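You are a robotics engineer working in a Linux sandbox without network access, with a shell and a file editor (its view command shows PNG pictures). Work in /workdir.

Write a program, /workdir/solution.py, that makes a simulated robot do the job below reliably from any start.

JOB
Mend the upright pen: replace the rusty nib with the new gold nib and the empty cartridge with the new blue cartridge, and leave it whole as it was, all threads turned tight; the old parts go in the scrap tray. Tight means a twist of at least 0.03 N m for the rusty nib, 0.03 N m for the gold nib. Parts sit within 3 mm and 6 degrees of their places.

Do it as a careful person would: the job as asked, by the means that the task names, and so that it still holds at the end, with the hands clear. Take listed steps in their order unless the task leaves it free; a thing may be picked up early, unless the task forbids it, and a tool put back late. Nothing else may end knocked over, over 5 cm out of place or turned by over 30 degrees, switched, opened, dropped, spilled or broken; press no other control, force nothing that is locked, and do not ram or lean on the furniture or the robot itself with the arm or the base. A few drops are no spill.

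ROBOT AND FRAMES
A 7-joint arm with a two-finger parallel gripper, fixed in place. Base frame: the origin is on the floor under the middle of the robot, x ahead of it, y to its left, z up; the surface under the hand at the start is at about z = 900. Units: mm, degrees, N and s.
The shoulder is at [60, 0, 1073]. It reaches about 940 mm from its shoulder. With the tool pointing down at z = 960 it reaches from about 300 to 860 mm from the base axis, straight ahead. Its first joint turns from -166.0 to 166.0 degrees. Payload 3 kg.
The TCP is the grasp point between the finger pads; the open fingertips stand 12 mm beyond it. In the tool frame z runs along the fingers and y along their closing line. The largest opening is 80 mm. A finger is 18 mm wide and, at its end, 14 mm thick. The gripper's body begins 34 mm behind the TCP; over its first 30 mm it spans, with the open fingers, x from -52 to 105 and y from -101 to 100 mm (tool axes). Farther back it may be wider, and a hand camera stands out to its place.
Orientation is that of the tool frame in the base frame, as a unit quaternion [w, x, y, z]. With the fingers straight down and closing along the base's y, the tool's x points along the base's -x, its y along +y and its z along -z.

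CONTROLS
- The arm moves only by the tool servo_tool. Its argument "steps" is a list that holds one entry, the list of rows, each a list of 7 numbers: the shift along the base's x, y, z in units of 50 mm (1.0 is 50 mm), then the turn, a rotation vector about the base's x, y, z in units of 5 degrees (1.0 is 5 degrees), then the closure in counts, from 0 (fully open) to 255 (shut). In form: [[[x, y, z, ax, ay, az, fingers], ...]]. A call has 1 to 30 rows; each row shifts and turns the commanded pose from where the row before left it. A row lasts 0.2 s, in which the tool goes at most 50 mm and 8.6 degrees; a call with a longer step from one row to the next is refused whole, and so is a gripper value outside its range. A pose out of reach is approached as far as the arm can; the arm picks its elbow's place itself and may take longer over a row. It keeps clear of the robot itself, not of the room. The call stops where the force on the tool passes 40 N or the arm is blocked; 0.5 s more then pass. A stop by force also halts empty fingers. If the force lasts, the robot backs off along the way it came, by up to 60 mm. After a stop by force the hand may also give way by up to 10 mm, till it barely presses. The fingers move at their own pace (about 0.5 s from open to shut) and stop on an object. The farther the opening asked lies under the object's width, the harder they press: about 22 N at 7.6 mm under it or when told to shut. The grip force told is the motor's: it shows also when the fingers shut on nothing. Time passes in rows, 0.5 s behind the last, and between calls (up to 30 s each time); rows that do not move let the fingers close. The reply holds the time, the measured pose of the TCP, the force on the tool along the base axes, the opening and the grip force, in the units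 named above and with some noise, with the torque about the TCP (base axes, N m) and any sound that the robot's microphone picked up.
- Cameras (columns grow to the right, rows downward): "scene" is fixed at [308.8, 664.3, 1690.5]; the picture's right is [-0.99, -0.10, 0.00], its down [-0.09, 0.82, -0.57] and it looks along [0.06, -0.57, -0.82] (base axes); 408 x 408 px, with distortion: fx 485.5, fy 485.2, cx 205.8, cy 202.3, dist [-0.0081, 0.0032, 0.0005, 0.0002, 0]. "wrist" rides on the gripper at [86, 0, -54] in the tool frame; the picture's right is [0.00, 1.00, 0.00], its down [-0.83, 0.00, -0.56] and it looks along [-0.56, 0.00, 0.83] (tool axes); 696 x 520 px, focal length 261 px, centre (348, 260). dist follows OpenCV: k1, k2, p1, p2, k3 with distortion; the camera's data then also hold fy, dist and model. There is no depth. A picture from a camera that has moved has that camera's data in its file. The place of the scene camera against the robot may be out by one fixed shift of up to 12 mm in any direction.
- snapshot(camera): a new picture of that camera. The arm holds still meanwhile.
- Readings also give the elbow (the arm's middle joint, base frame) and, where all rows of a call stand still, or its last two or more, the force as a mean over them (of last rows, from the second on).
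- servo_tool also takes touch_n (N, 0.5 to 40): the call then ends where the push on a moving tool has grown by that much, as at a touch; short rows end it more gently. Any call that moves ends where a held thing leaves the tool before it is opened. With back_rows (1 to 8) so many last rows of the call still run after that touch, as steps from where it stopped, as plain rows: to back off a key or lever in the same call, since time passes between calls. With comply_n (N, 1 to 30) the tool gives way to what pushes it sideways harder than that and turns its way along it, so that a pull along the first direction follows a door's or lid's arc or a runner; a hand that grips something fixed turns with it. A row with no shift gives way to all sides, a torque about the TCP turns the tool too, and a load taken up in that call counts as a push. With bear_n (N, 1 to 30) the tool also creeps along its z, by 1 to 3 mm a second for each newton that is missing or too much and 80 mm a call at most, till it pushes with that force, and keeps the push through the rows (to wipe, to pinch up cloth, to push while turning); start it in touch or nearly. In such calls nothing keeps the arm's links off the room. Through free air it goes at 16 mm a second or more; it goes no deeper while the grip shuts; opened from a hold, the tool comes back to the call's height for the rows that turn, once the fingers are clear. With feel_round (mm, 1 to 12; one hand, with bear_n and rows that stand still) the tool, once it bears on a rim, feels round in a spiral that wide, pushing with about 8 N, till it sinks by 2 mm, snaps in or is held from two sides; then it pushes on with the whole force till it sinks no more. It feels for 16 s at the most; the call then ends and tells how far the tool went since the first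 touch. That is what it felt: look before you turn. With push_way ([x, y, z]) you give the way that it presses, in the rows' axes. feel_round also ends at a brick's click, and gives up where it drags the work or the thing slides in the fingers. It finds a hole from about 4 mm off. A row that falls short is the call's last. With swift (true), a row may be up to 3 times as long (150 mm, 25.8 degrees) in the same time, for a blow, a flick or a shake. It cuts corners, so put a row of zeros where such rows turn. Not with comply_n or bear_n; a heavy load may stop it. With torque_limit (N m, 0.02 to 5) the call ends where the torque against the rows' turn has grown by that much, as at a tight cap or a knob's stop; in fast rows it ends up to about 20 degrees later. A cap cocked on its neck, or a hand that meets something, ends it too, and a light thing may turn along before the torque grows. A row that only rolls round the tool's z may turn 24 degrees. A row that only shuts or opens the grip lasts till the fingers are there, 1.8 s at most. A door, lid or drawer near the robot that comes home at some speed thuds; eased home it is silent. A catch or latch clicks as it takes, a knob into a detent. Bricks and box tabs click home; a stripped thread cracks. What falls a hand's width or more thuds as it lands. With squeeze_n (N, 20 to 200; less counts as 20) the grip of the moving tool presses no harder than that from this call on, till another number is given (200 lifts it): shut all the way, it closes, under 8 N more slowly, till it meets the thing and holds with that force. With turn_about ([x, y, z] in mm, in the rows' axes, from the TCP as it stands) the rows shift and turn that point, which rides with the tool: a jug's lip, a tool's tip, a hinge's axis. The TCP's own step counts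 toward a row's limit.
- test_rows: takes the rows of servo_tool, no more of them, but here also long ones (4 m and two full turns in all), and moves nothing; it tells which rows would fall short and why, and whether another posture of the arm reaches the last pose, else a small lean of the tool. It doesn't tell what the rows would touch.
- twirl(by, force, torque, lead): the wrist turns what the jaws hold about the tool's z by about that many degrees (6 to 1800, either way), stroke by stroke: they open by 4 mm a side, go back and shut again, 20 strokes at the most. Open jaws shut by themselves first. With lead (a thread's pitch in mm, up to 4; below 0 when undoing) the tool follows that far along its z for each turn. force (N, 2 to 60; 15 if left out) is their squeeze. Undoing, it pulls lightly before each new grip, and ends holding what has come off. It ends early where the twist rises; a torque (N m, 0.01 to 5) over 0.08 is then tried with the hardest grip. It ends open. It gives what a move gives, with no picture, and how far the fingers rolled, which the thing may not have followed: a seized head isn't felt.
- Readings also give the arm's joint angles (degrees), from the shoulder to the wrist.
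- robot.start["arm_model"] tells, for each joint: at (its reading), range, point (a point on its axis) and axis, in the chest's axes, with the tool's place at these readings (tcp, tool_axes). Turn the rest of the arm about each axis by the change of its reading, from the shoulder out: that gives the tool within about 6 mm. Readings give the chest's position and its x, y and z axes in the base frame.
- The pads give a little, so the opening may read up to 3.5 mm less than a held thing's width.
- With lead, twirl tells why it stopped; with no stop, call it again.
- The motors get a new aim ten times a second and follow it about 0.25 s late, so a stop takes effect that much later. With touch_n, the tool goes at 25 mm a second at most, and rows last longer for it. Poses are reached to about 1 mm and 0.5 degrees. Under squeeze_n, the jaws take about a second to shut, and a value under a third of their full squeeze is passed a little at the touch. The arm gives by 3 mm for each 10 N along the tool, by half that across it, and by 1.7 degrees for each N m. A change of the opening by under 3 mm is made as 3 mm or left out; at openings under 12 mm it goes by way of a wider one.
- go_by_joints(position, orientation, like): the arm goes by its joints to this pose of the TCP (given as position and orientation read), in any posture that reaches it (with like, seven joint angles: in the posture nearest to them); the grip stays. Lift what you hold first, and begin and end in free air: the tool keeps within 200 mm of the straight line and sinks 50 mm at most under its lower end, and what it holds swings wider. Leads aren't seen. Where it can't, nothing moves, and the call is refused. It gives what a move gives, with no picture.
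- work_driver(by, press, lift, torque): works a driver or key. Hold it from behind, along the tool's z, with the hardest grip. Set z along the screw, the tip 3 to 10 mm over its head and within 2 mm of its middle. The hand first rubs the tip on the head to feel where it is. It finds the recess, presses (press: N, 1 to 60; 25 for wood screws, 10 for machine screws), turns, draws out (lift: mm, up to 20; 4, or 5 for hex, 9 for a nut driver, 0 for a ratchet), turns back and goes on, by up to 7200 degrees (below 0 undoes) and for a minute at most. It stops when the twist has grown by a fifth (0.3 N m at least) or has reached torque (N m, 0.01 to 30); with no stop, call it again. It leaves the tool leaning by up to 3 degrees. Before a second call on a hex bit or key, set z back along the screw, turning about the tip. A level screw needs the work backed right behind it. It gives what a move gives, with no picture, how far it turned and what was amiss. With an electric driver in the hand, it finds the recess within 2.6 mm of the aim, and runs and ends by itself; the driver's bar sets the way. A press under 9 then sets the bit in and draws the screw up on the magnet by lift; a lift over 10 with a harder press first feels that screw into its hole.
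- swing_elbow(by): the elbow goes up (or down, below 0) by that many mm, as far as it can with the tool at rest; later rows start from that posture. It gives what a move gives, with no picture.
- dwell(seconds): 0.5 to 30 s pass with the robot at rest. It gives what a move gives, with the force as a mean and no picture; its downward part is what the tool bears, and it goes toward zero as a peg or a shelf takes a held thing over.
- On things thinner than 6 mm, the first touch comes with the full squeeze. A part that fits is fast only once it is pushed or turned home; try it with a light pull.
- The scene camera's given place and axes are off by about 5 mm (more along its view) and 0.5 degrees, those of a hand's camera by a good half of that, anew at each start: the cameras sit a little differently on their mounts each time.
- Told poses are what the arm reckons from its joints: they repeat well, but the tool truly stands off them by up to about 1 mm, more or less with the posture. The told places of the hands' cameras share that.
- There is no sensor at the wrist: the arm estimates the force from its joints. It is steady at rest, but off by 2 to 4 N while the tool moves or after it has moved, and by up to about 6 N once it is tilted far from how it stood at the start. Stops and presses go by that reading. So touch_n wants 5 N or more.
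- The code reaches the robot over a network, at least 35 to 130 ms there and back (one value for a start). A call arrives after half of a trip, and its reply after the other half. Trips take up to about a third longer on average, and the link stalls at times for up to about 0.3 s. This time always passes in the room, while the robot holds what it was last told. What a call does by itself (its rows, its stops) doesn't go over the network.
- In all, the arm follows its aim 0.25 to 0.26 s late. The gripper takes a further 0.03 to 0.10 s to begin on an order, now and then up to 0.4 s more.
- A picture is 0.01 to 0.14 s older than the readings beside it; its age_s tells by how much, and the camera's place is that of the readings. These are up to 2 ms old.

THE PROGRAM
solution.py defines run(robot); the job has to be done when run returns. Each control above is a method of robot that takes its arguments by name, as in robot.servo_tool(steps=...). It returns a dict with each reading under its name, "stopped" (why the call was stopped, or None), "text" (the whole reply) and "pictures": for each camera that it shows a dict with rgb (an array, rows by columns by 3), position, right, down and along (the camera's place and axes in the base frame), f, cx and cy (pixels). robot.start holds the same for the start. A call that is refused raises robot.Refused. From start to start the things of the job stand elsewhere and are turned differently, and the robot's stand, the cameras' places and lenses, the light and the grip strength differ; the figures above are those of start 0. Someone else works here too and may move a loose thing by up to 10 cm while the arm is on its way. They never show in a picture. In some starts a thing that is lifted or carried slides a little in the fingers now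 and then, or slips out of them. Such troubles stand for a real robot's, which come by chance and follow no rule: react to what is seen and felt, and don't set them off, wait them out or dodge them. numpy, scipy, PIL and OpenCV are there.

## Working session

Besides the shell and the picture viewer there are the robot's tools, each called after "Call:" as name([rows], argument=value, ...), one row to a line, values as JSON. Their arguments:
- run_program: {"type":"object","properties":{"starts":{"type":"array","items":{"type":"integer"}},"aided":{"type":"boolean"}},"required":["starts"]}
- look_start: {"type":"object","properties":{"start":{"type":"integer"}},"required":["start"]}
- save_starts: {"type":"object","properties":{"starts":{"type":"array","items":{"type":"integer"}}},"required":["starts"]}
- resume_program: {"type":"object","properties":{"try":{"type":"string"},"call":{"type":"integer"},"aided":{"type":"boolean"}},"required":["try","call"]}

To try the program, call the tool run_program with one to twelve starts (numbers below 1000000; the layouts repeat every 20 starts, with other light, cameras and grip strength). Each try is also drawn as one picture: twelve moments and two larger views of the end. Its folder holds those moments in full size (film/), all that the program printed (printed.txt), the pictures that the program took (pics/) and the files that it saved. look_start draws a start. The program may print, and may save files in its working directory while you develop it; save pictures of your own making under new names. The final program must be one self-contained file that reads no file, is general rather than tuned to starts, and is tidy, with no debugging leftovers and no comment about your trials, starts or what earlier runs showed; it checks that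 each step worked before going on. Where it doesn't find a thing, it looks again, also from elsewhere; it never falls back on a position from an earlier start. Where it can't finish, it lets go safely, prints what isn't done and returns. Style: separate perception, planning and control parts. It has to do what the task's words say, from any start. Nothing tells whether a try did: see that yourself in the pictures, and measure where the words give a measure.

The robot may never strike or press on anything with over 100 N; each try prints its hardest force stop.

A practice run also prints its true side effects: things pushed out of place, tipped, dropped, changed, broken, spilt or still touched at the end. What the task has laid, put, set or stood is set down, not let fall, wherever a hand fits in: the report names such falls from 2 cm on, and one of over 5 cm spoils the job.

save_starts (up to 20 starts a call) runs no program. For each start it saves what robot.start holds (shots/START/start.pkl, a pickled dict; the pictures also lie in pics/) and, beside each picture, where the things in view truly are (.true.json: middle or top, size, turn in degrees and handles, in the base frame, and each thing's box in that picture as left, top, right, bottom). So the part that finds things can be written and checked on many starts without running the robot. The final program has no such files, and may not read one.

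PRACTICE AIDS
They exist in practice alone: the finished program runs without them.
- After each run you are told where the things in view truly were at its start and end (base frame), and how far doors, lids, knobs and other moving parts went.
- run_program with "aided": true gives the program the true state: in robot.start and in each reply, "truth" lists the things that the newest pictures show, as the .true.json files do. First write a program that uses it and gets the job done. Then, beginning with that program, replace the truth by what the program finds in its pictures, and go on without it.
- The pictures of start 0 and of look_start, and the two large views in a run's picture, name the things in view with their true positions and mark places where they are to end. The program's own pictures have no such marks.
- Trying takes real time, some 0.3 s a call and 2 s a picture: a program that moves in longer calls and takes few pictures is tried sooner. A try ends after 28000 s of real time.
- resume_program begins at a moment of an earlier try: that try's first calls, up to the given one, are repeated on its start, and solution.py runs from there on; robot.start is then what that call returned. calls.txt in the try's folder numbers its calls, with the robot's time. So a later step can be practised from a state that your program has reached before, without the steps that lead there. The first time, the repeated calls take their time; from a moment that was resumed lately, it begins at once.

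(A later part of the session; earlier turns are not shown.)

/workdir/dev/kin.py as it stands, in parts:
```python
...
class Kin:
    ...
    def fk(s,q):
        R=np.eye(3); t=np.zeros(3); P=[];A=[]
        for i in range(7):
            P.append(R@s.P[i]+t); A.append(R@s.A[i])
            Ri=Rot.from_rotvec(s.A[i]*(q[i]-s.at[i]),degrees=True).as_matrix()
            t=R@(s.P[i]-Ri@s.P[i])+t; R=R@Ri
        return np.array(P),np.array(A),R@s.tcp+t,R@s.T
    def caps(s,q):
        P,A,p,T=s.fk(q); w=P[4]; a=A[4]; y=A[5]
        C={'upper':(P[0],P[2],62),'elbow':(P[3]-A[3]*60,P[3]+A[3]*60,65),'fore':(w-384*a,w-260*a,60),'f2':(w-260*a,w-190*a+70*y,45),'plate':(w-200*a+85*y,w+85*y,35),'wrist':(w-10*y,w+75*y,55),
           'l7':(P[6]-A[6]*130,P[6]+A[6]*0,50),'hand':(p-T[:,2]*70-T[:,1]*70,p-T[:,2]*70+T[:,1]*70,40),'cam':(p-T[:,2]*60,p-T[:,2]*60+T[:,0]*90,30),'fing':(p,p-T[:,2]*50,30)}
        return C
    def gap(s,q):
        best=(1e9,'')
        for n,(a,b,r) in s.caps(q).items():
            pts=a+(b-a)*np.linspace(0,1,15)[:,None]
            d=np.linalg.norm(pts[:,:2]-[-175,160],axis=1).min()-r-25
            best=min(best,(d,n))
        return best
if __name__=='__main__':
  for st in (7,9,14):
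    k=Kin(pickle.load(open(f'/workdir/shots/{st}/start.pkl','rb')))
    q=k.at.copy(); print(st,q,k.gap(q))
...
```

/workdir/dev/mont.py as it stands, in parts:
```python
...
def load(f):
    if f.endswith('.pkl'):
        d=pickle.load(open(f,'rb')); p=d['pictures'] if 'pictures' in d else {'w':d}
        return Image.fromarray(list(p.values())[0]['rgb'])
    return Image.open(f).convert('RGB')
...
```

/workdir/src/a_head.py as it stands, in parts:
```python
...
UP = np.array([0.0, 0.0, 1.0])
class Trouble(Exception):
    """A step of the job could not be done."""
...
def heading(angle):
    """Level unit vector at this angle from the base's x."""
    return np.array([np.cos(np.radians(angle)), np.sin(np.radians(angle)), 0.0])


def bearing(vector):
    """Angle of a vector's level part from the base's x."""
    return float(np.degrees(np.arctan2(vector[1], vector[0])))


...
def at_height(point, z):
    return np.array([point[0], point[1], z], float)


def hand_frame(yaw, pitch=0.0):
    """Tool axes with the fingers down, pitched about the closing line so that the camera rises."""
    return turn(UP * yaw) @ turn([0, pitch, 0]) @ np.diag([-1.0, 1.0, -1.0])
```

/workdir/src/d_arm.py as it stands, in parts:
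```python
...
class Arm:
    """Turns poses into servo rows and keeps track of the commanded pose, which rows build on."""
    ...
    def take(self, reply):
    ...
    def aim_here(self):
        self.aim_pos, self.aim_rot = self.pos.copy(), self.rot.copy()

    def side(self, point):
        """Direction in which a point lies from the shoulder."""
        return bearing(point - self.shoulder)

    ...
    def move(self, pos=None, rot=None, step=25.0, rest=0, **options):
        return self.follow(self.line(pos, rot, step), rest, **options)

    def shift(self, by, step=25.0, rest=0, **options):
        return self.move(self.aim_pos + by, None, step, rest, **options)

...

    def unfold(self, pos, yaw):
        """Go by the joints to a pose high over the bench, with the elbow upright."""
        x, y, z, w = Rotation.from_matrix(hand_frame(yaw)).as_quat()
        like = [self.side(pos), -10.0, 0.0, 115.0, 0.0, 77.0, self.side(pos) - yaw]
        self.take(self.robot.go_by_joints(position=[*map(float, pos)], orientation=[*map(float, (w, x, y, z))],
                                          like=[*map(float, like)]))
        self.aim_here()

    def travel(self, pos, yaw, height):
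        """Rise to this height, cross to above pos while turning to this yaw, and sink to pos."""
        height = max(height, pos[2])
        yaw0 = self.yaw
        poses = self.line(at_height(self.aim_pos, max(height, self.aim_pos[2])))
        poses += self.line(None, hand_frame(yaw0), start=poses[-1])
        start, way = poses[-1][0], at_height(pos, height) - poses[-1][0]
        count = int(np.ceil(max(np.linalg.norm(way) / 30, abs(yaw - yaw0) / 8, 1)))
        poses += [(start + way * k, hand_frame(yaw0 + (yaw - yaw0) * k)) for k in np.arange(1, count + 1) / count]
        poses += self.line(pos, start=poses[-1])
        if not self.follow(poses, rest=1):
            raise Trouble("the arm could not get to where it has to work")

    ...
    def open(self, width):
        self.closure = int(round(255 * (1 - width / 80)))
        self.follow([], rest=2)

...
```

```bash
cd /workdir && python3 - <<'E'
import re
s=open('dev/kin.py').read()
s=s[:s.index("    def gap")]+'''    def gap(s,q):
        best=(1e9,'')
        for n,(a,b,r) in s.caps(q).items():
            pts=a+(b-a)*np.linspace(0,1,15)[:,None]
            d=np.linalg.norm(pts[:,:2]-[-165,172],axis=1).min()-r-25
            best=min(best,(d,n))
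            h=np.hypot(np.maximum(0,np.linalg.norm(pts[:,:2]-[-165,172],axis=1)-95),np.maximum(0,np.abs(pts[:,2]-1555)-40)).min()-r
            best=min(best,(h,n+'/head'))
        return int(best[0]),best[1]
'''
open('dev/kin.py','w').write(s)
E
cat > /tmp/k.py <<'E'
import sys; sys.path.insert(0,'dev')
from kin import *
for st in (7,9,52,67,14,87,55,49,89):
    k=Kin(pickle.load(open(f'/workdir/shots/{st}/start.pkl','rb'))); print(st,k.gap(k.at))
k=Kin(pickle.load(open(f'/workdir/shots/7/start.pkl','rb')))
def path(Q):
    for a,b in zip(Q,Q[1:]):
        a=np.array(a,float);b=np.array(b,float)
        print([k.gap(a+(b-a)*t) for t in np.linspace(0,1,7)], k.fk(b)[2].round(), k.fk(b)[0][3].round())
path([[40,-36,71,97,33,95,110],[140,-30,35,125,15,85,110],[160,-72,0,142,0,110,0],[76,-72,0,142,0,110,0],[76,-11,0,112,0,79,-10]])
print()
path([[40,-36,71,97,33,95,110],[110,-45,60,125,40,95,110],[140,-72,10,142,0,110,0],[76,-72,0,142,0,110,0],[76,-11,0,112,0,79,-10]])
E
python3 /tmp/k.py
```

```text
7 (12, 'plate')
9 (4, 'plate')
52 (10, 'plate')
67 (12, 'plate')
14 (-19, 'plate')
87 (-9, 'plate')
55 (-1, 'plate')
49 (2, 'plate')
89 (7, 'plate')
[(37, 'fore/head'), (28, 'wrist/head'), (28, 'wrist/head'), (42, 'wrist/head'), (65, 'wrist/head'), (95, 'wrist/head'), (130, 'wrist/head')] [-352.  -24. 1183.] [ 106. -100. 1380.]
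[(130, 'wrist/head'), (99, 'wrist/head'), (74, 'wrist/head'), (49, 'l7/head'), (22, 'l7/head'), (9, 'l7/head'), (15, 'l7/head')] [ -77.   50. 1251.] [ 318.  -94. 1249.]
[(15, 'l7/head'), (5, 'l7/head'), (8, 'l7/head'), (25, 'l7/head'), (53, 'l7/head'), (54, 'wrist/head'), (58, 'wrist/head')] [  95.  141. 1251.] [  -7. -267. 1249.]
[(58, 'wrist/head'), (44, 'wrist/head'), (49, 'wrist/head'), (57, 'plate/head'), (58, 'plate/head'), (65, 'plate/head'), (94, 'plate/head')] [ 181.  486. 1199.] [  65.   20. 1399.]

[(37, 'fore/head'), (54, 'wrist/head'), (76, 'wrist/head'), (104, 'wrist/head'), (137, 'wrist/head'), (172, 'wrist/head'), (196, 'upper')] [-359.  -81. 1125.] [  59. -207. 1326.]
[(196, 'upper'), (170, 'wrist/head'), (137, 'wrist/head'), (95, 'l7/head'), (56, 'l7/head'), (29, 'l7/head'), (20, 'l7/head')] [ -75.   64. 1248.] [ 262. -188. 1248.]
[(20, 'l7/head'), (3, 'l7/head'), (1, 'l7/head'), (16, 'l7/head'), (45, 'l7/head'), (48, 'wrist/head'), (58, 'wrist/head')] [  95.  141. 1251.] [  -7. -267. 1249.]
[(58, 'wrist/head'), (44, 'wrist/head'), (49, 'wrist/head'), (57, 'plate/head'), (58, 'plate/head'), (65, 'plate/head'), (94, 'plate/head')] [ 181.  486. 1199.] [  65.   20. 1399.]
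```

```bash
cd /workdir && cat > /tmp/k.py <<'E'
import sys; sys.path.insert(0,'dev')
from kin import *
k=Kin(pickle.load(open(f'/workdir/shots/7/start.pkl','rb')))
def path(Q):
    for a,b in zip(Q,Q[1:]):
        a=np.array(a,float);b=np.array(b,float)
        print([k.gap(a+(b-a)*t) for t in np.linspace(0,1,7)], k.fk(b)[2].round(), k.fk(b)[0][3].round(), k.fk(b)[3][:,2].round(2))
for H1 in ([40,-36,71,97,33,95,110],[46, -45, 62, 109, 39, 94, 103]):
  path([H1,[160,-81,0,148,0,113,90],[76,-81,0,148,0,113,90],[76,-11,0,112,0,79,-10]])
  print()
  path([H1,[120,-40,50,125,35,95,110],[150,-81,10,148,0,113,90]])
  print()
E
python3 /tmp/k.py
```

```text
[(37, 'fore/head'), (16, 'wrist/head'), (7, 'wrist/head'), (4, 'l7/head'), (17, 'l7/head'), (38, 'l7/head'), (56, 'l7/head')] [ -43.   38. 1223.] [ 341. -102. 1204.] [-0.  0. -1.]
[(56, 'l7/head'), (39, 'hand'), (46, 'hand'), (62, 'l7/head'), (79, 'l7/head'), (89, 'wrist/head'), (84, 'wrist/head')] [  87.  107. 1223.] [ -12. -290. 1204.] [ 0.  0. -1.]
[(84, 'wrist/head'), (56, 'wrist/head'), (46, 'wrist/head'), (59, 'plate/head'), (59, 'plate/head'), (63, 'plate/head'), (94, 'plate/head')] [ 181.  486. 1199.] [  65.   20. 1399.] [ 0.  0. -1.]

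[(37, 'fore/head'), (43, 'wrist/head'), (55, 'wrist/head'), (75, 'wrist/head'), (101, 'wrist/head'), (130, 'wrist/head'), (161, 'wrist/head')] [-343.  -73. 1163.] [  86. -172. 1349.] [ 0.14 -0.15 -0.98]
[(161, 'wrist/head'), (141, 'wrist/head'), (125, 'wrist/head'), (98, 'l7/head'), (79, 'l7/head'), (68, 'hand'), (63, 'hand')] [ -49.   30. 1220.] [ 312. -162. 1203.] [ 0.08  0.15 -0.99]

[(46, 'wrist/head'), (13, 'wrist'), (-13, 'l7/head'), (-14, 'l7/head'), (12, 'l7/head'), (38, 'l7/head'), (56, 'l7/head')] [ -43.   38. 1223.] [ 341. -102. 1204.] [-0.  0. -1.]
[(56, 'l7/head'), (39, 'hand'), (46, 'hand'), (62, 'l7/head'), (79, 'l7/head'), (89, 'wrist/head'), (84, 'wrist/head')] [  87.  107. 1223.] [ -12. -290. 1204.] [ 0.  0. -1.]
[(84, 'wrist/head'), (56, 'wrist/head'), (46, 'wrist/head'), (59, 'plate/head'), (59, 'plate/head'), (63, 'plate/head'), (94, 'plate/head')] [ 181.  486. 1199.] [  65.   20. 1399.] [ 0.  0. -1.]

[(46, 'wrist/head'), (42, 'wrist'), (54, 'wrist'), (72, 'wrist/head'), (97, 'wrist/head'), (127, 'wrist/head'), (161, 'wrist/head')] [-343.  -73. 1163.] [  86. -172. 1349.] [ 0.14 -0.15 -0.98]
[(161, 'wrist/head'), (141, 'wrist/head'), (125, 'wrist/head'), (98, 'l7/head'), (79, 'l7/head'), (68, 'hand'), (63, 'hand')] [ -49.   30. 1220.] [ 312. -162. 1203.] [ 0.08  0.15 -0.99]
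```

```bash
cd /workdir && cat > dev/exp_mast.py <<'E'

def run(robot):
    arm = Arm(robot)
    pen = np.array([183,480,1200.]); phi = arm.side(pen)
    def st(tag): print(tag, arm.pos.round(), [int(a) for a in arm.reply['joint angles']], arm.reply['t'], arm.reply['stopped'])
    def go(pos, yaw, like):
        x, y, z, w = Rotation.from_matrix(hand_frame(yaw)).as_quat()
        try:
            arm.take(robot.go_by_joints(position=[*map(float, pos)], orientation=[*map(float, (w, x, y, z))], like=[*map(float, like)]))
            arm.aim_here(); st('hop'); return True
        except robot.Refused as e:
            print('   refused', str(e)[:60]); return False
    t = robot.test_rows(steps=[[[*map(float, (pen - arm.pos) / 50), 0, 0, 0, 0]]])['text']
    print(t[:40])
    if 'would fall short' in t:
        left = heading(bearing(arm.pos - arm.reply['elbow']) + 90)
        arm.shift(left * 150 - UP * 20); st('left')
        P = lambda a, r, z: at_height(arm.shoulder + heading(a) * r, z)
        go(P(190, 410, 1200), 80, [120, -40, 50, 125, 35, 95, 110])
        go(P(160, 110, 1225), 70, [160, -81, 0, 148, 0, 113, 90])
        go(P(phi, 110, 1225), phi - 90, [phi, -81, 0, 148, 0, 113, 90])
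    else:
        arm.move(pen); st('plain')
    go(pen, phi - 60, [phi, -10, 0, 115, 0, 77, 60])
E
cat src/a_head.py src/d_arm.py dev/exp_mast.py > solution.py
```

```text
(no output)
```

Call:
run_program(starts=[7,9,52,67,14,87,49], aided=true)

```text
start 7: the program ran to its end; ended at 13 s after 6 calls; force stops 0; side effects: none; picture: runs/036_start7/film.png
truly, at the start (base frame, mm): blue cartridge middle [60.0, 584.0, 941.0], turned -43.0 degrees; gold nib middle [27.0, 615.0, 957.0], turned -43.0 degrees; pen cap middle [183.0, 480.0, 1017.0], turned -45.0 degrees; scrap tray top [290.0, 375.0, 904.0], turned -45.0 degrees
truly, at the end (base frame, mm): blue cartridge middle [60.0, 584.0, 941.0], turned -43.0 degrees; gold nib middle [27.0, 615.0, 957.0], turned -43.0 degrees; pen cap middle [183.0, 480.0, 1017.0], turned -45.0 degrees; scrap tray top [290.0, 375.0, 904.0], turned -45.0 degrees; pen barrel middle [184.0, 481.0, 943.0], turned -45.0 degrees; spares block middle [60.0, 584.0, 915.0], turned -43.0 degrees; scrap tray middle [290.0, 375.0, 909.0], turned -45.0 degrees; blank jotter middle [251.0, 668.0, 903.0], turned -49.0 degrees; blank jotter middle [177.0, 742.0, 903.0], turned -42.0 degrees; hot foil press ram middle [548.0, 661.0, 1086.0], slid to -0.0 (shut 0.0, open 36.0)
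truly, parts that move: hot foil press ram slides from 0 (shut) to 36 (open) mm: -0 at the start, -0 to -0 on the way, -0 at the end
would fall short: row 1 (row 1: the arm 
left [-321.  344. 1219.] [47, -39, 66, 104, 35, 92, 110] 2.1 None
hop [-344.  -71. 1200.] [126, -44, 45, 125, 29, 89, 82] 5.3 None
hop [ -43.   37. 1225.] [152, -81, 1, 147, 2, 113, 84] 7.3 None
hop [  87.  106. 1225.] [70, -80, 1, 147, 1, 113, 86] 10.4 None
hop [ 183.  480. 1200.] [72, -12, 2, 113, 0, 79, 59] 13.1 None

start 9: the program ran to its end; ended at 13 s after 6 calls; force stops 0; side effects: none; picture: runs/036_start9/film.png
truly, at the start (base frame, mm): blue cartridge middle [43.0, 549.0, 941.0], turned -16.0 degrees; gold nib middle [0.0, 561.0, 957.0], turned -16.0 degrees; pen cap middle [183.0, 480.0, 1017.0], turned -45.0 degrees; scrap tray top [290.0, 375.0, 904.0], turned -45.0 degrees; spares block middle [43.0, 549.0, 915.0], turned -16.0 degrees; pen barrel middle [184.0, 481.0, 943.0], turned -45.0 degrees
truly, at the end (base frame, mm): blue cartridge middle [43.0, 549.0, 941.0], turned -16.0 degrees; gold nib middle [0.0, 561.0, 957.0], turned -16.0 degrees; pen cap middle [183.0, 480.0, 1017.0], turned -45.0 degrees; scrap tray top [290.0, 375.0, 904.0], turned -45.0 degrees; pen barrel middle [184.0, 481.0, 943.0], turned -45.0 degrees; spares block middle [43.0, 549.0, 915.0], turned -16.0 degrees; scrap tray middle [290.0, 375.0, 909.0], turned -45.0 degrees; blank jotter middle [251.0, 668.0, 903.0], turned -49.0 degrees; blank jotter middle [177.0, 742.0, 903.0], turned -42.0 degrees; hot foil press ram middle [548.0, 661.0, 1086.0], slid to -0.0 (shut 0.0, open 36.0); hot foil press lever middle [615.0, 577.0, 1222.0], turned to -0.0 degrees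 (shut 0.0, open 65.0)
truly, parts that move: hot foil press ram slides from 0 (shut) to 36 (open) mm: -0 at the start, -0 to -0 on the way, -0 at the end; hot foil press lever turns from 0 (shut) to 65 (open) degrees: -0 at the start, -0 to -0 on the way, -0 at the end
would fall short: row 1 (row 1: the arm 
left [-285.  341. 1188.] [48, -47, 62, 113, 40, 92, 102] 2.0 None
hop [-343.  -72. 1200.] [126, -44, 45, 125, 29, 89, 82] 5.0 None
hop [ -43.   38. 1225.] [152, -81, 1, 147, 2, 113, 83] 7.0 None
hop [  87.  106. 1225.] [71, -80, 1, 147, 1, 113, 85] 10.1 None
hop [ 183.  480. 1200.] [72, -12, 2, 113, 0, 79, 59] 12.8 None

start 52: the program ran to its end; ended at 13 s after 6 calls; force stops 0; side effects: none; picture: runs/036_start52/film.png
truly, at the start (base frame, mm): blue cartridge middle [113.0, 657.0, 941.0], turned -44.0 degrees; gold nib middle [80.0, 688.0, 957.0], turned -44.0 degrees; pen cap middle [148.0, 515.0, 1017.0], turned -45.0 degrees; scrap tray top [255.0, 410.0, 904.0], turned -45.0 degrees; pen barrel middle [148.0, 516.0, 943.0], turned -45.0 degrees
truly, at the end (base frame, mm): blue cartridge middle [113.0, 657.0, 941.0], turned -44.0 degrees; gold nib middle [80.0, 688.0, 957.0], turned -44.0 degrees; pen cap middle [148.0, 515.0, 1017.0], turned -45.0 degrees; scrap tray top [255.0, 410.0, 904.0], turned -45.0 degrees; pen barrel middle [148.0, 516.0, 943.0], turned -45.0 degrees; scrap tray middle [255.0, 410.0, 909.0], turned -45.0 degrees; spares block middle [113.0, 657.0, 915.0], turned -44.0 degrees; blank jotter middle [216.0, 704.0, 903.0], turned -49.0 degrees; hot foil press ram middle [513.0, 697.0, 1086.0], slid to -0.0 (shut 0.0, open 36.0); hot foil press lever middle [580.0, 612.0, 1222.0], turned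 to -0.0 degrees (shut 0.0, open 65.0); blank jotter middle [141.0, 778.0, 903.0], turned -42.0 degrees; blank jotter middle [484.0, 435.0, 903.0], turned -46.0 degrees
truly, parts that move: hot foil press ram slides from 0 (shut) to 36 (open) mm: -0 at the start, -0 to -0 on the way, -0 at the end; hot foil press lever turns from 0 (shut) to 65 (open) degrees: -0 at the start, -0 to -0 on the way, -0 at the end
would fall short: row 1 (row 1: the arm 
left [-317.  348. 1200.] [49, -37, 67, 107, 34, 89, 110] 2.1 None
hop [-343.  -72. 1200.] [126, -44, 45, 125, 29, 89, 82] 5.1 None
hop [ -43.   38. 1226.] [152, -80, 2, 147, 2, 113, 83] 7.1 None
hop [  88.  106. 1225.] [70, -80, 1, 147, 1, 113, 86] 10.2 None
hop [ 183.  480. 1200.] [72, -12, 2, 113, 0, 78, 59] 13.0 None

start 67: the program ran to its end; ended at 13 s after 6 calls; force stops 0; side effects: none; picture: runs/036_start67/film.png
truly, at the start (base frame, mm): blue cartridge middle [60.0, 584.0, 941.0], turned -43.0 degrees; gold nib middle [27.0, 615.0, 957.0], turned -43.0 degrees; pen cap middle [183.0, 480.0, 1017.0], turned -45.0 degrees; scrap tray top [290.0, 375.0, 904.0], turned -45.0 degrees; spares block middle [60.0, 584.0, 915.0], turned -43.0 degrees; pen barrel middle [184.0, 481.0, 943.0], turned -45.0 degrees
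truly, at the end (base frame, mm): blue cartridge middle [60.0, 584.0, 941.0], turned -43.0 degrees; gold nib middle [27.0, 615.0, 957.0], turned -43.0 degrees; pen cap middle [183.0, 480.0, 1017.0], turned -45.0 degrees; scrap tray top [290.0, 375.0, 904.0], turned -45.0 degrees; pen barrel middle [184.0, 481.0, 943.0], turned -45.0 degrees; spares block middle [60.0, 584.0, 915.0], turned -43.0 degrees; scrap tray middle [290.0, 375.0, 909.0], turned -45.0 degrees; blank jotter middle [251.0, 668.0, 903.0], turned -49.0 degrees; blank jotter middle [177.0, 742.0, 903.0], turned -42.0 degrees; hot foil press ram middle [548.0, 661.0, 1086.0], slid to -0.0 (shut 0.0, open 36.0)
truly, parts that move: hot foil press ram slides from 0 (shut) to 36 (open) mm: -0 at the start, -0 to -0 on the way, -0 at the end
would fall short: row 1 (row 1: the arm 
left [-299.  345. 1176.] [47, -45, 65, 113, 40, 90, 104] 2.1 None
hop [-344.  -71. 1200.] [126, -44, 45, 125, 29, 89, 82] 5.1 None
hop [ -43.   38. 1225.] [152, -81, 1, 147, 2, 113, 83] 7.1 None
hop [  87.  107. 1225.] [70, -80, 1, 147, 1, 113, 86] 10.2 None
hop [ 183.  480. 1200.] [72, -12, 2, 113, 0, 79, 59] 12.9 None

start 14: the program ran to its end; ended at 4 s after 3 calls; force stops 0; side effects: none; picture: runs/036_start14/film.png
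truly, at the start (base frame, mm): blue cartridge middle [106.0, 493.0, 941.0], turned -72.0 degrees; gold nib middle [91.0, 536.0, 957.0], turned -72.0 degrees; pen cap middle [218.0, 515.0, 1017.0], turned -45.0 degrees; scrap tray top [325.0, 410.0, 904.0], turned -45.0 degrees; spares block middle [106.0, 493.0, 915.0], turned -72.0 degrees; pen barrel middle [219.0, 516.0, 943.0], turned -45.0 degrees
truly, at the end (base frame, mm): blue cartridge middle [106.0, 493.0, 941.0], turned -72.0 degrees; gold nib middle [91.0, 536.0, 957.0], turned -72.0 degrees; pen cap middle [218.0, 515.0, 1017.0], turned -45.0 degrees; scrap tray top [325.0, 410.0, 904.0], turned -45.0 degrees; pen barrel middle [219.0, 516.0, 943.0], turned -45.0 degrees; spares block middle [106.0, 493.0, 915.0], turned -72.0 degrees; scrap tray middle [325.0, 410.0, 909.0], turned -45.0 degrees; blank jotter middle [286.0, 704.0, 903.0], turned -49.0 degrees; blank jotter middle [212.0, 778.0, 903.0], turned -42.0 degrees
every row is in reach
plain [ 183.  480. 1200.] [71, -11, 3, 112, 0, 79, 75] 3.1 None
hop [ 183.  480. 1200.] [72, -12, 2, 113, 0, 79, 59] 4.3 None

start 87: the program ran to its end; ended at 4 s after 3 calls; force stops 0; side effects: none; picture: runs/036_start87/film.png
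truly, at the start (base frame, mm): blue cartridge middle [60.0, 584.0, 941.0], turned -43.0 degrees; gold nib middle [27.0, 615.0, 957.0], turned -43.0 degrees; pen cap middle [183.0, 480.0, 1017.0], turned -45.0 degrees; scrap tray top [290.0, 375.0, 904.0], turned -45.0 degrees; spares block middle [60.0, 584.0, 915.0], turned -43.0 degrees; pen barrel middle [184.0, 481.0, 943.0], turned -45.0 degrees
truly, at the end (base frame, mm): blue cartridge middle [60.0, 584.0, 941.0], turned -43.0 degrees; gold nib middle [27.0, 615.0, 957.0], turned -43.0 degrees; pen cap middle [183.0, 480.0, 1017.0], turned -45.0 degrees; scrap tray top [290.0, 375.0, 904.0], turned -45.0 degrees; pen barrel middle [184.0, 481.0, 943.0], turned -45.0 degrees; spares block middle [60.0, 584.0, 915.0], turned -43.0 degrees; scrap tray middle [290.0, 375.0, 909.0], turned -45.0 degrees; blank jotter middle [251.0, 668.0, 903.0], turned -49.0 degrees; blank jotter middle [177.0, 742.0, 903.0], turned -42.0 degrees; hot foil press ram middle [548.0, 661.0, 1086.0], slid to -0.0 (shut 0.0, open 36.0); hot foil press lever middle [615.0, 577.0, 1222.0], turned to -0.0 degrees (shut 0.0, open 65.0)
truly, parts that move: hot foil press ram slides from 0 (shut) to 36 (open) mm: -0 at the start, -0 to -0 on the way, -0 at the end; hot foil press lever turns from 0 (shut) to 65 (open) degrees: -0 at the start, -0 to -0 on the way, -0 at the end
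every row is in reach
plain [ 183.  479. 1200.] [63, -12, 11, 113, 2, 79, 73] 2.9 None
hop [ 183.  480. 1200.] [72, -12, 2, 113, 0, 78, 59] 4.0 None

start 49: the program ran to its end; ended at 4 s after 3 calls; force stops 0; side effects: none; picture: runs/036_start49/film.png
truly, at the start (base frame, mm): blue cartridge middle [43.0, 549.0, 941.0], turned -16.0 degrees; gold nib middle [0.0, 561.0, 957.0], turned -16.0 degrees; pen cap middle [183.0, 480.0, 1017.0], turned -45.0 degrees; scrap tray top [290.0, 375.0, 904.0], turned -45.0 degrees; spares block middle [43.0, 549.0, 915.0], turned -16.0 degrees; pen barrel middle [184.0, 481.0, 943.0], turned -45.0 degrees; scrap tray middle [290.0, 375.0, 909.0], turned -45.0 degrees; blank jotter middle [251.0, 668.0, 903.0], turned -49.0 degrees
truly, at the end (base frame, mm): blue cartridge middle [43.0, 549.0, 941.0], turned -16.0 degrees; gold nib middle [0.0, 561.0, 957.0], turned -16.0 degrees; pen cap middle [183.0, 480.0, 1017.0], turned -45.0 degrees; scrap tray top [290.0, 375.0, 904.0], turned -45.0 degrees; pen barrel middle [184.0, 481.0, 943.0], turned -45.0 degrees; spares block middle [43.0, 549.0, 915.0], turned -16.0 degrees; scrap tray middle [290.0, 375.0, 909.0], turned -45.0 degrees; blank jotter middle [251.0, 668.0, 903.0], turned -49.0 degrees; blank jotter middle [177.0, 742.0, 903.0], turned -42.0 degrees; hot foil press ram middle [548.0, 661.0, 1086.0], slid to -0.0 (shut 0.0, open 36.0)
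truly, parts that move: hot foil press ram slides from 0 (shut) to 36 (open) mm: -0 at the start, -0 to -0 on the way, -0 at the end
every row is in reach
plain [ 183.  480. 1201.] [34, -15, 36, 112, 9, 79, 68] 2.0 None
hop [ 183.  480. 1200.] [74, -12, 0, 113, 0, 79, 60] 3.9 None
```

```bash
cd /workdir && python3 - <<'E'
import pickle, numpy as np
from PIL import Image
d=pickle.load(open('runs/026_start0/data.pkl','rb'))
S=[s for s in d['shots'] if 'pic' in s]
print([s['name'] for s in S])
W=Image.new('RGB',(696*3,520*2))
for i,n in enumerate(['high0','pen0','pen1','w33','blk0','tray']):
    s=[s for s in S if s['name']==n][0]
    W.paste(Image.fromarray(s['pic']['rgb']),(i%3*696,i//3*520))
W.save('/tmp/m.png')
E
```

```text
['high0', 'pen0', 'pen1', 'pen2', 'pen3', 'high1', 'w33', 'w0', 'blk0', 'blk1', 'tray']
```

View /tmp/m.png

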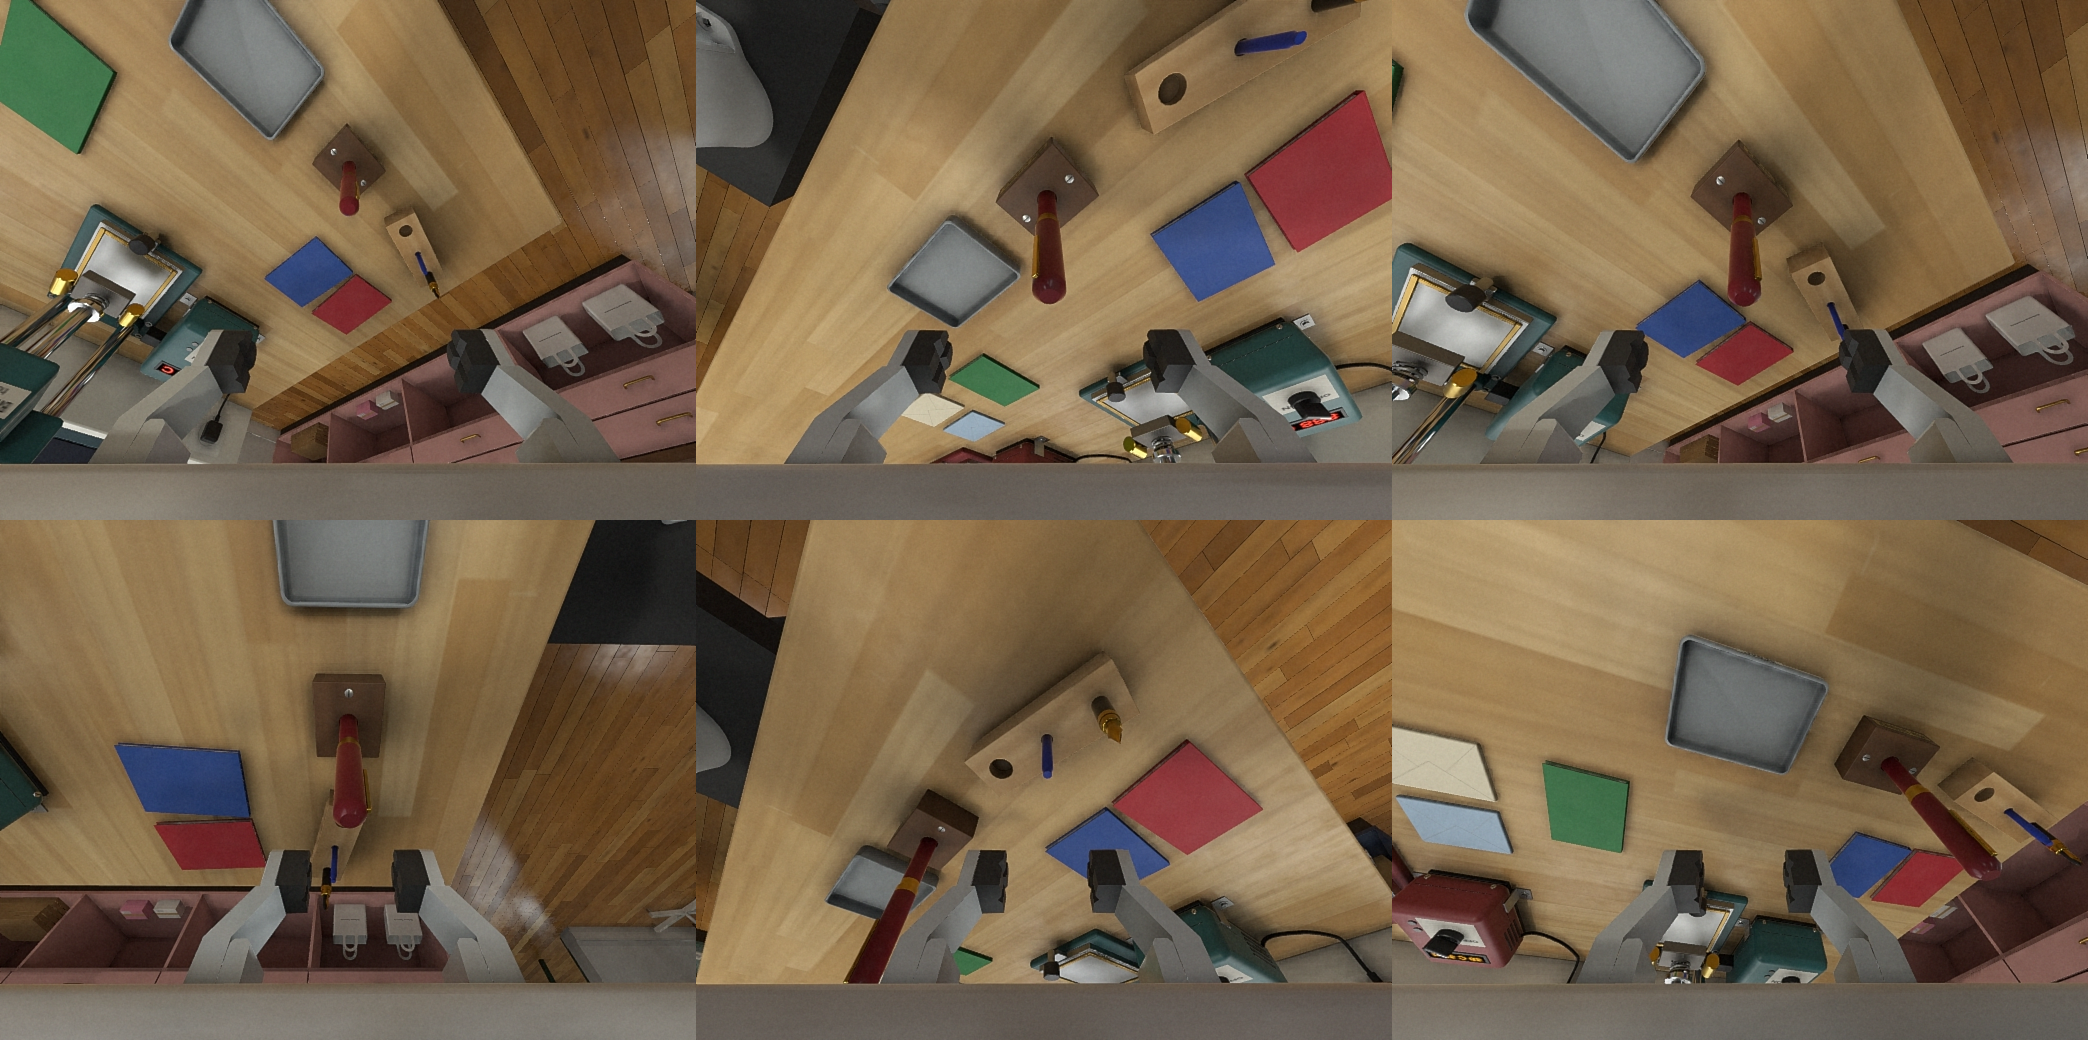

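```bash
cd /workdir && python3 - <<'E'
s=open('src/d_arm.py').read()
a=s.index("    def unfold"); b=s.index("    def travel")
s=s[:a]+'''    def by_joints(self, pos, yaw, like):
        x, y, z, w = Rotation.from_matrix(hand_frame(yaw)).as_quat()
        self.take(self.robot.go_by_joints(position=[*map(float, pos)], orientation=[*map(float, (w, x, y, z))],
                                          like=[*map(float, like)]))
        self.aim_here()
        if self.reply["stopped"]:
            raise Trouble("the arm was stopped on its way")

    def reach_out(self, pos, yaw):
        """Go to a pose high over the bench and stand there with the elbow upright."""
        side = self.side(pos)
        row = [*map(float, (pos - self.pos) / self.ROW_MM), 0, 0, 0, 0]
        if "would fall short" in self.robot.test_rows(steps=[[row]]):
            self.round_the_mast(side)
        else:
            self.move(pos)
        self.by_joints(pos, yaw, [side, -10, 0, 115, 0, 77, side - yaw])

    def round_the_mast(self, side):
        """Back away from the mast on the robot's stand, fold the arm and swing it through to the front."""
        def place(angle, radius):
            return self.shoulder + heading(angle) * radius + UP * 150

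        self.shift(heading(bearing(self.pos - self.reply["elbow"]) + 90) * 150 - UP * 20)
        self.by_joints(place(190, 410) - UP * 25, 80, [120, -40, 50, 125, 35, 95, 110])
        for angle in (160, side):
            self.by_joints(place(angle, 110), angle - 90, [angle, -81, 0, 148, 0, 113, 90])

'''+s[b:]
open('src/d_arm.py','w').write(s)
E
cat > dev/collect.py <<'E'

import pickle
def run(robot):
    arm = Arm(robot); shots = []
    def snap(name):
        r = robot.snapshot(camera='wrist')
        shots.append(dict(name=name, pic=r['pictures']['wrist'], pos=arm.pos, rot=arm.rot, width=arm.width, truth=r['truth'], q=arm.reply['joint angles']))
    def find(name):
        for tr in [s['truth'] for s in shots[::-1]] + [robot.start['truth']]:
            for t in tr:
                if t['name'] == name and 'centre' in t: return t
    seen = {}
    def moved(tag):
        for n in ('blue cartridge', 'gold nib', 'scrap tray', 'spares block'):
            t = find(n)
            if t is None: continue
            c = np.array(t['centre'] + [t['yaw']])
            if n in seen and np.abs(c - seen[n]).max() > 1.5: print('MOVED', tag, n, seen[n], c)
            seen[n] = c
    moved('')
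    pen = np.array(find('pen cap')['centre'], float); phi = arm.side(pen)
    arm.reach_out(at_height(pen, 1200), phi); snap('high0'); moved('h0')
    arm.travel(at_height(pen, 1200), phi + 180, 1200); snap('high1'); moved('h1')
    pen = np.array(find('pen barrel')['centre'], float)
    for k, y in enumerate((180, 90, 0, -90)):
        arm.travel(at_height(pen, 1085), phi + y, 1085); snap('pen%d' % k); moved('p')
    for k, y in enumerate((-90, 0, 90, 180)):
        b = np.array(find('blue cartridge')['centre'], float)
        arm.travel(at_height(b, 1040), arm.side(b) + y, 1085 if k == 0 else 1040); snap('blk%d' % k); moved('b%d' % k)
    tr = np.array(find('scrap tray')['centre'], float)
    arm.travel(at_height(tr, 1090), arm.side(tr) + 90, 1090); snap('tray'); moved('t')
    pickle.dump(dict(start=robot.start, shots=shots), open('data.pkl', 'wb'))
E
cat src/a_head.py src/d_arm.py dev/collect.py > solution.py; df -h /workdir | tail -1
```

```text
/dev/vda        252G  2.0G   80G   3% /
```

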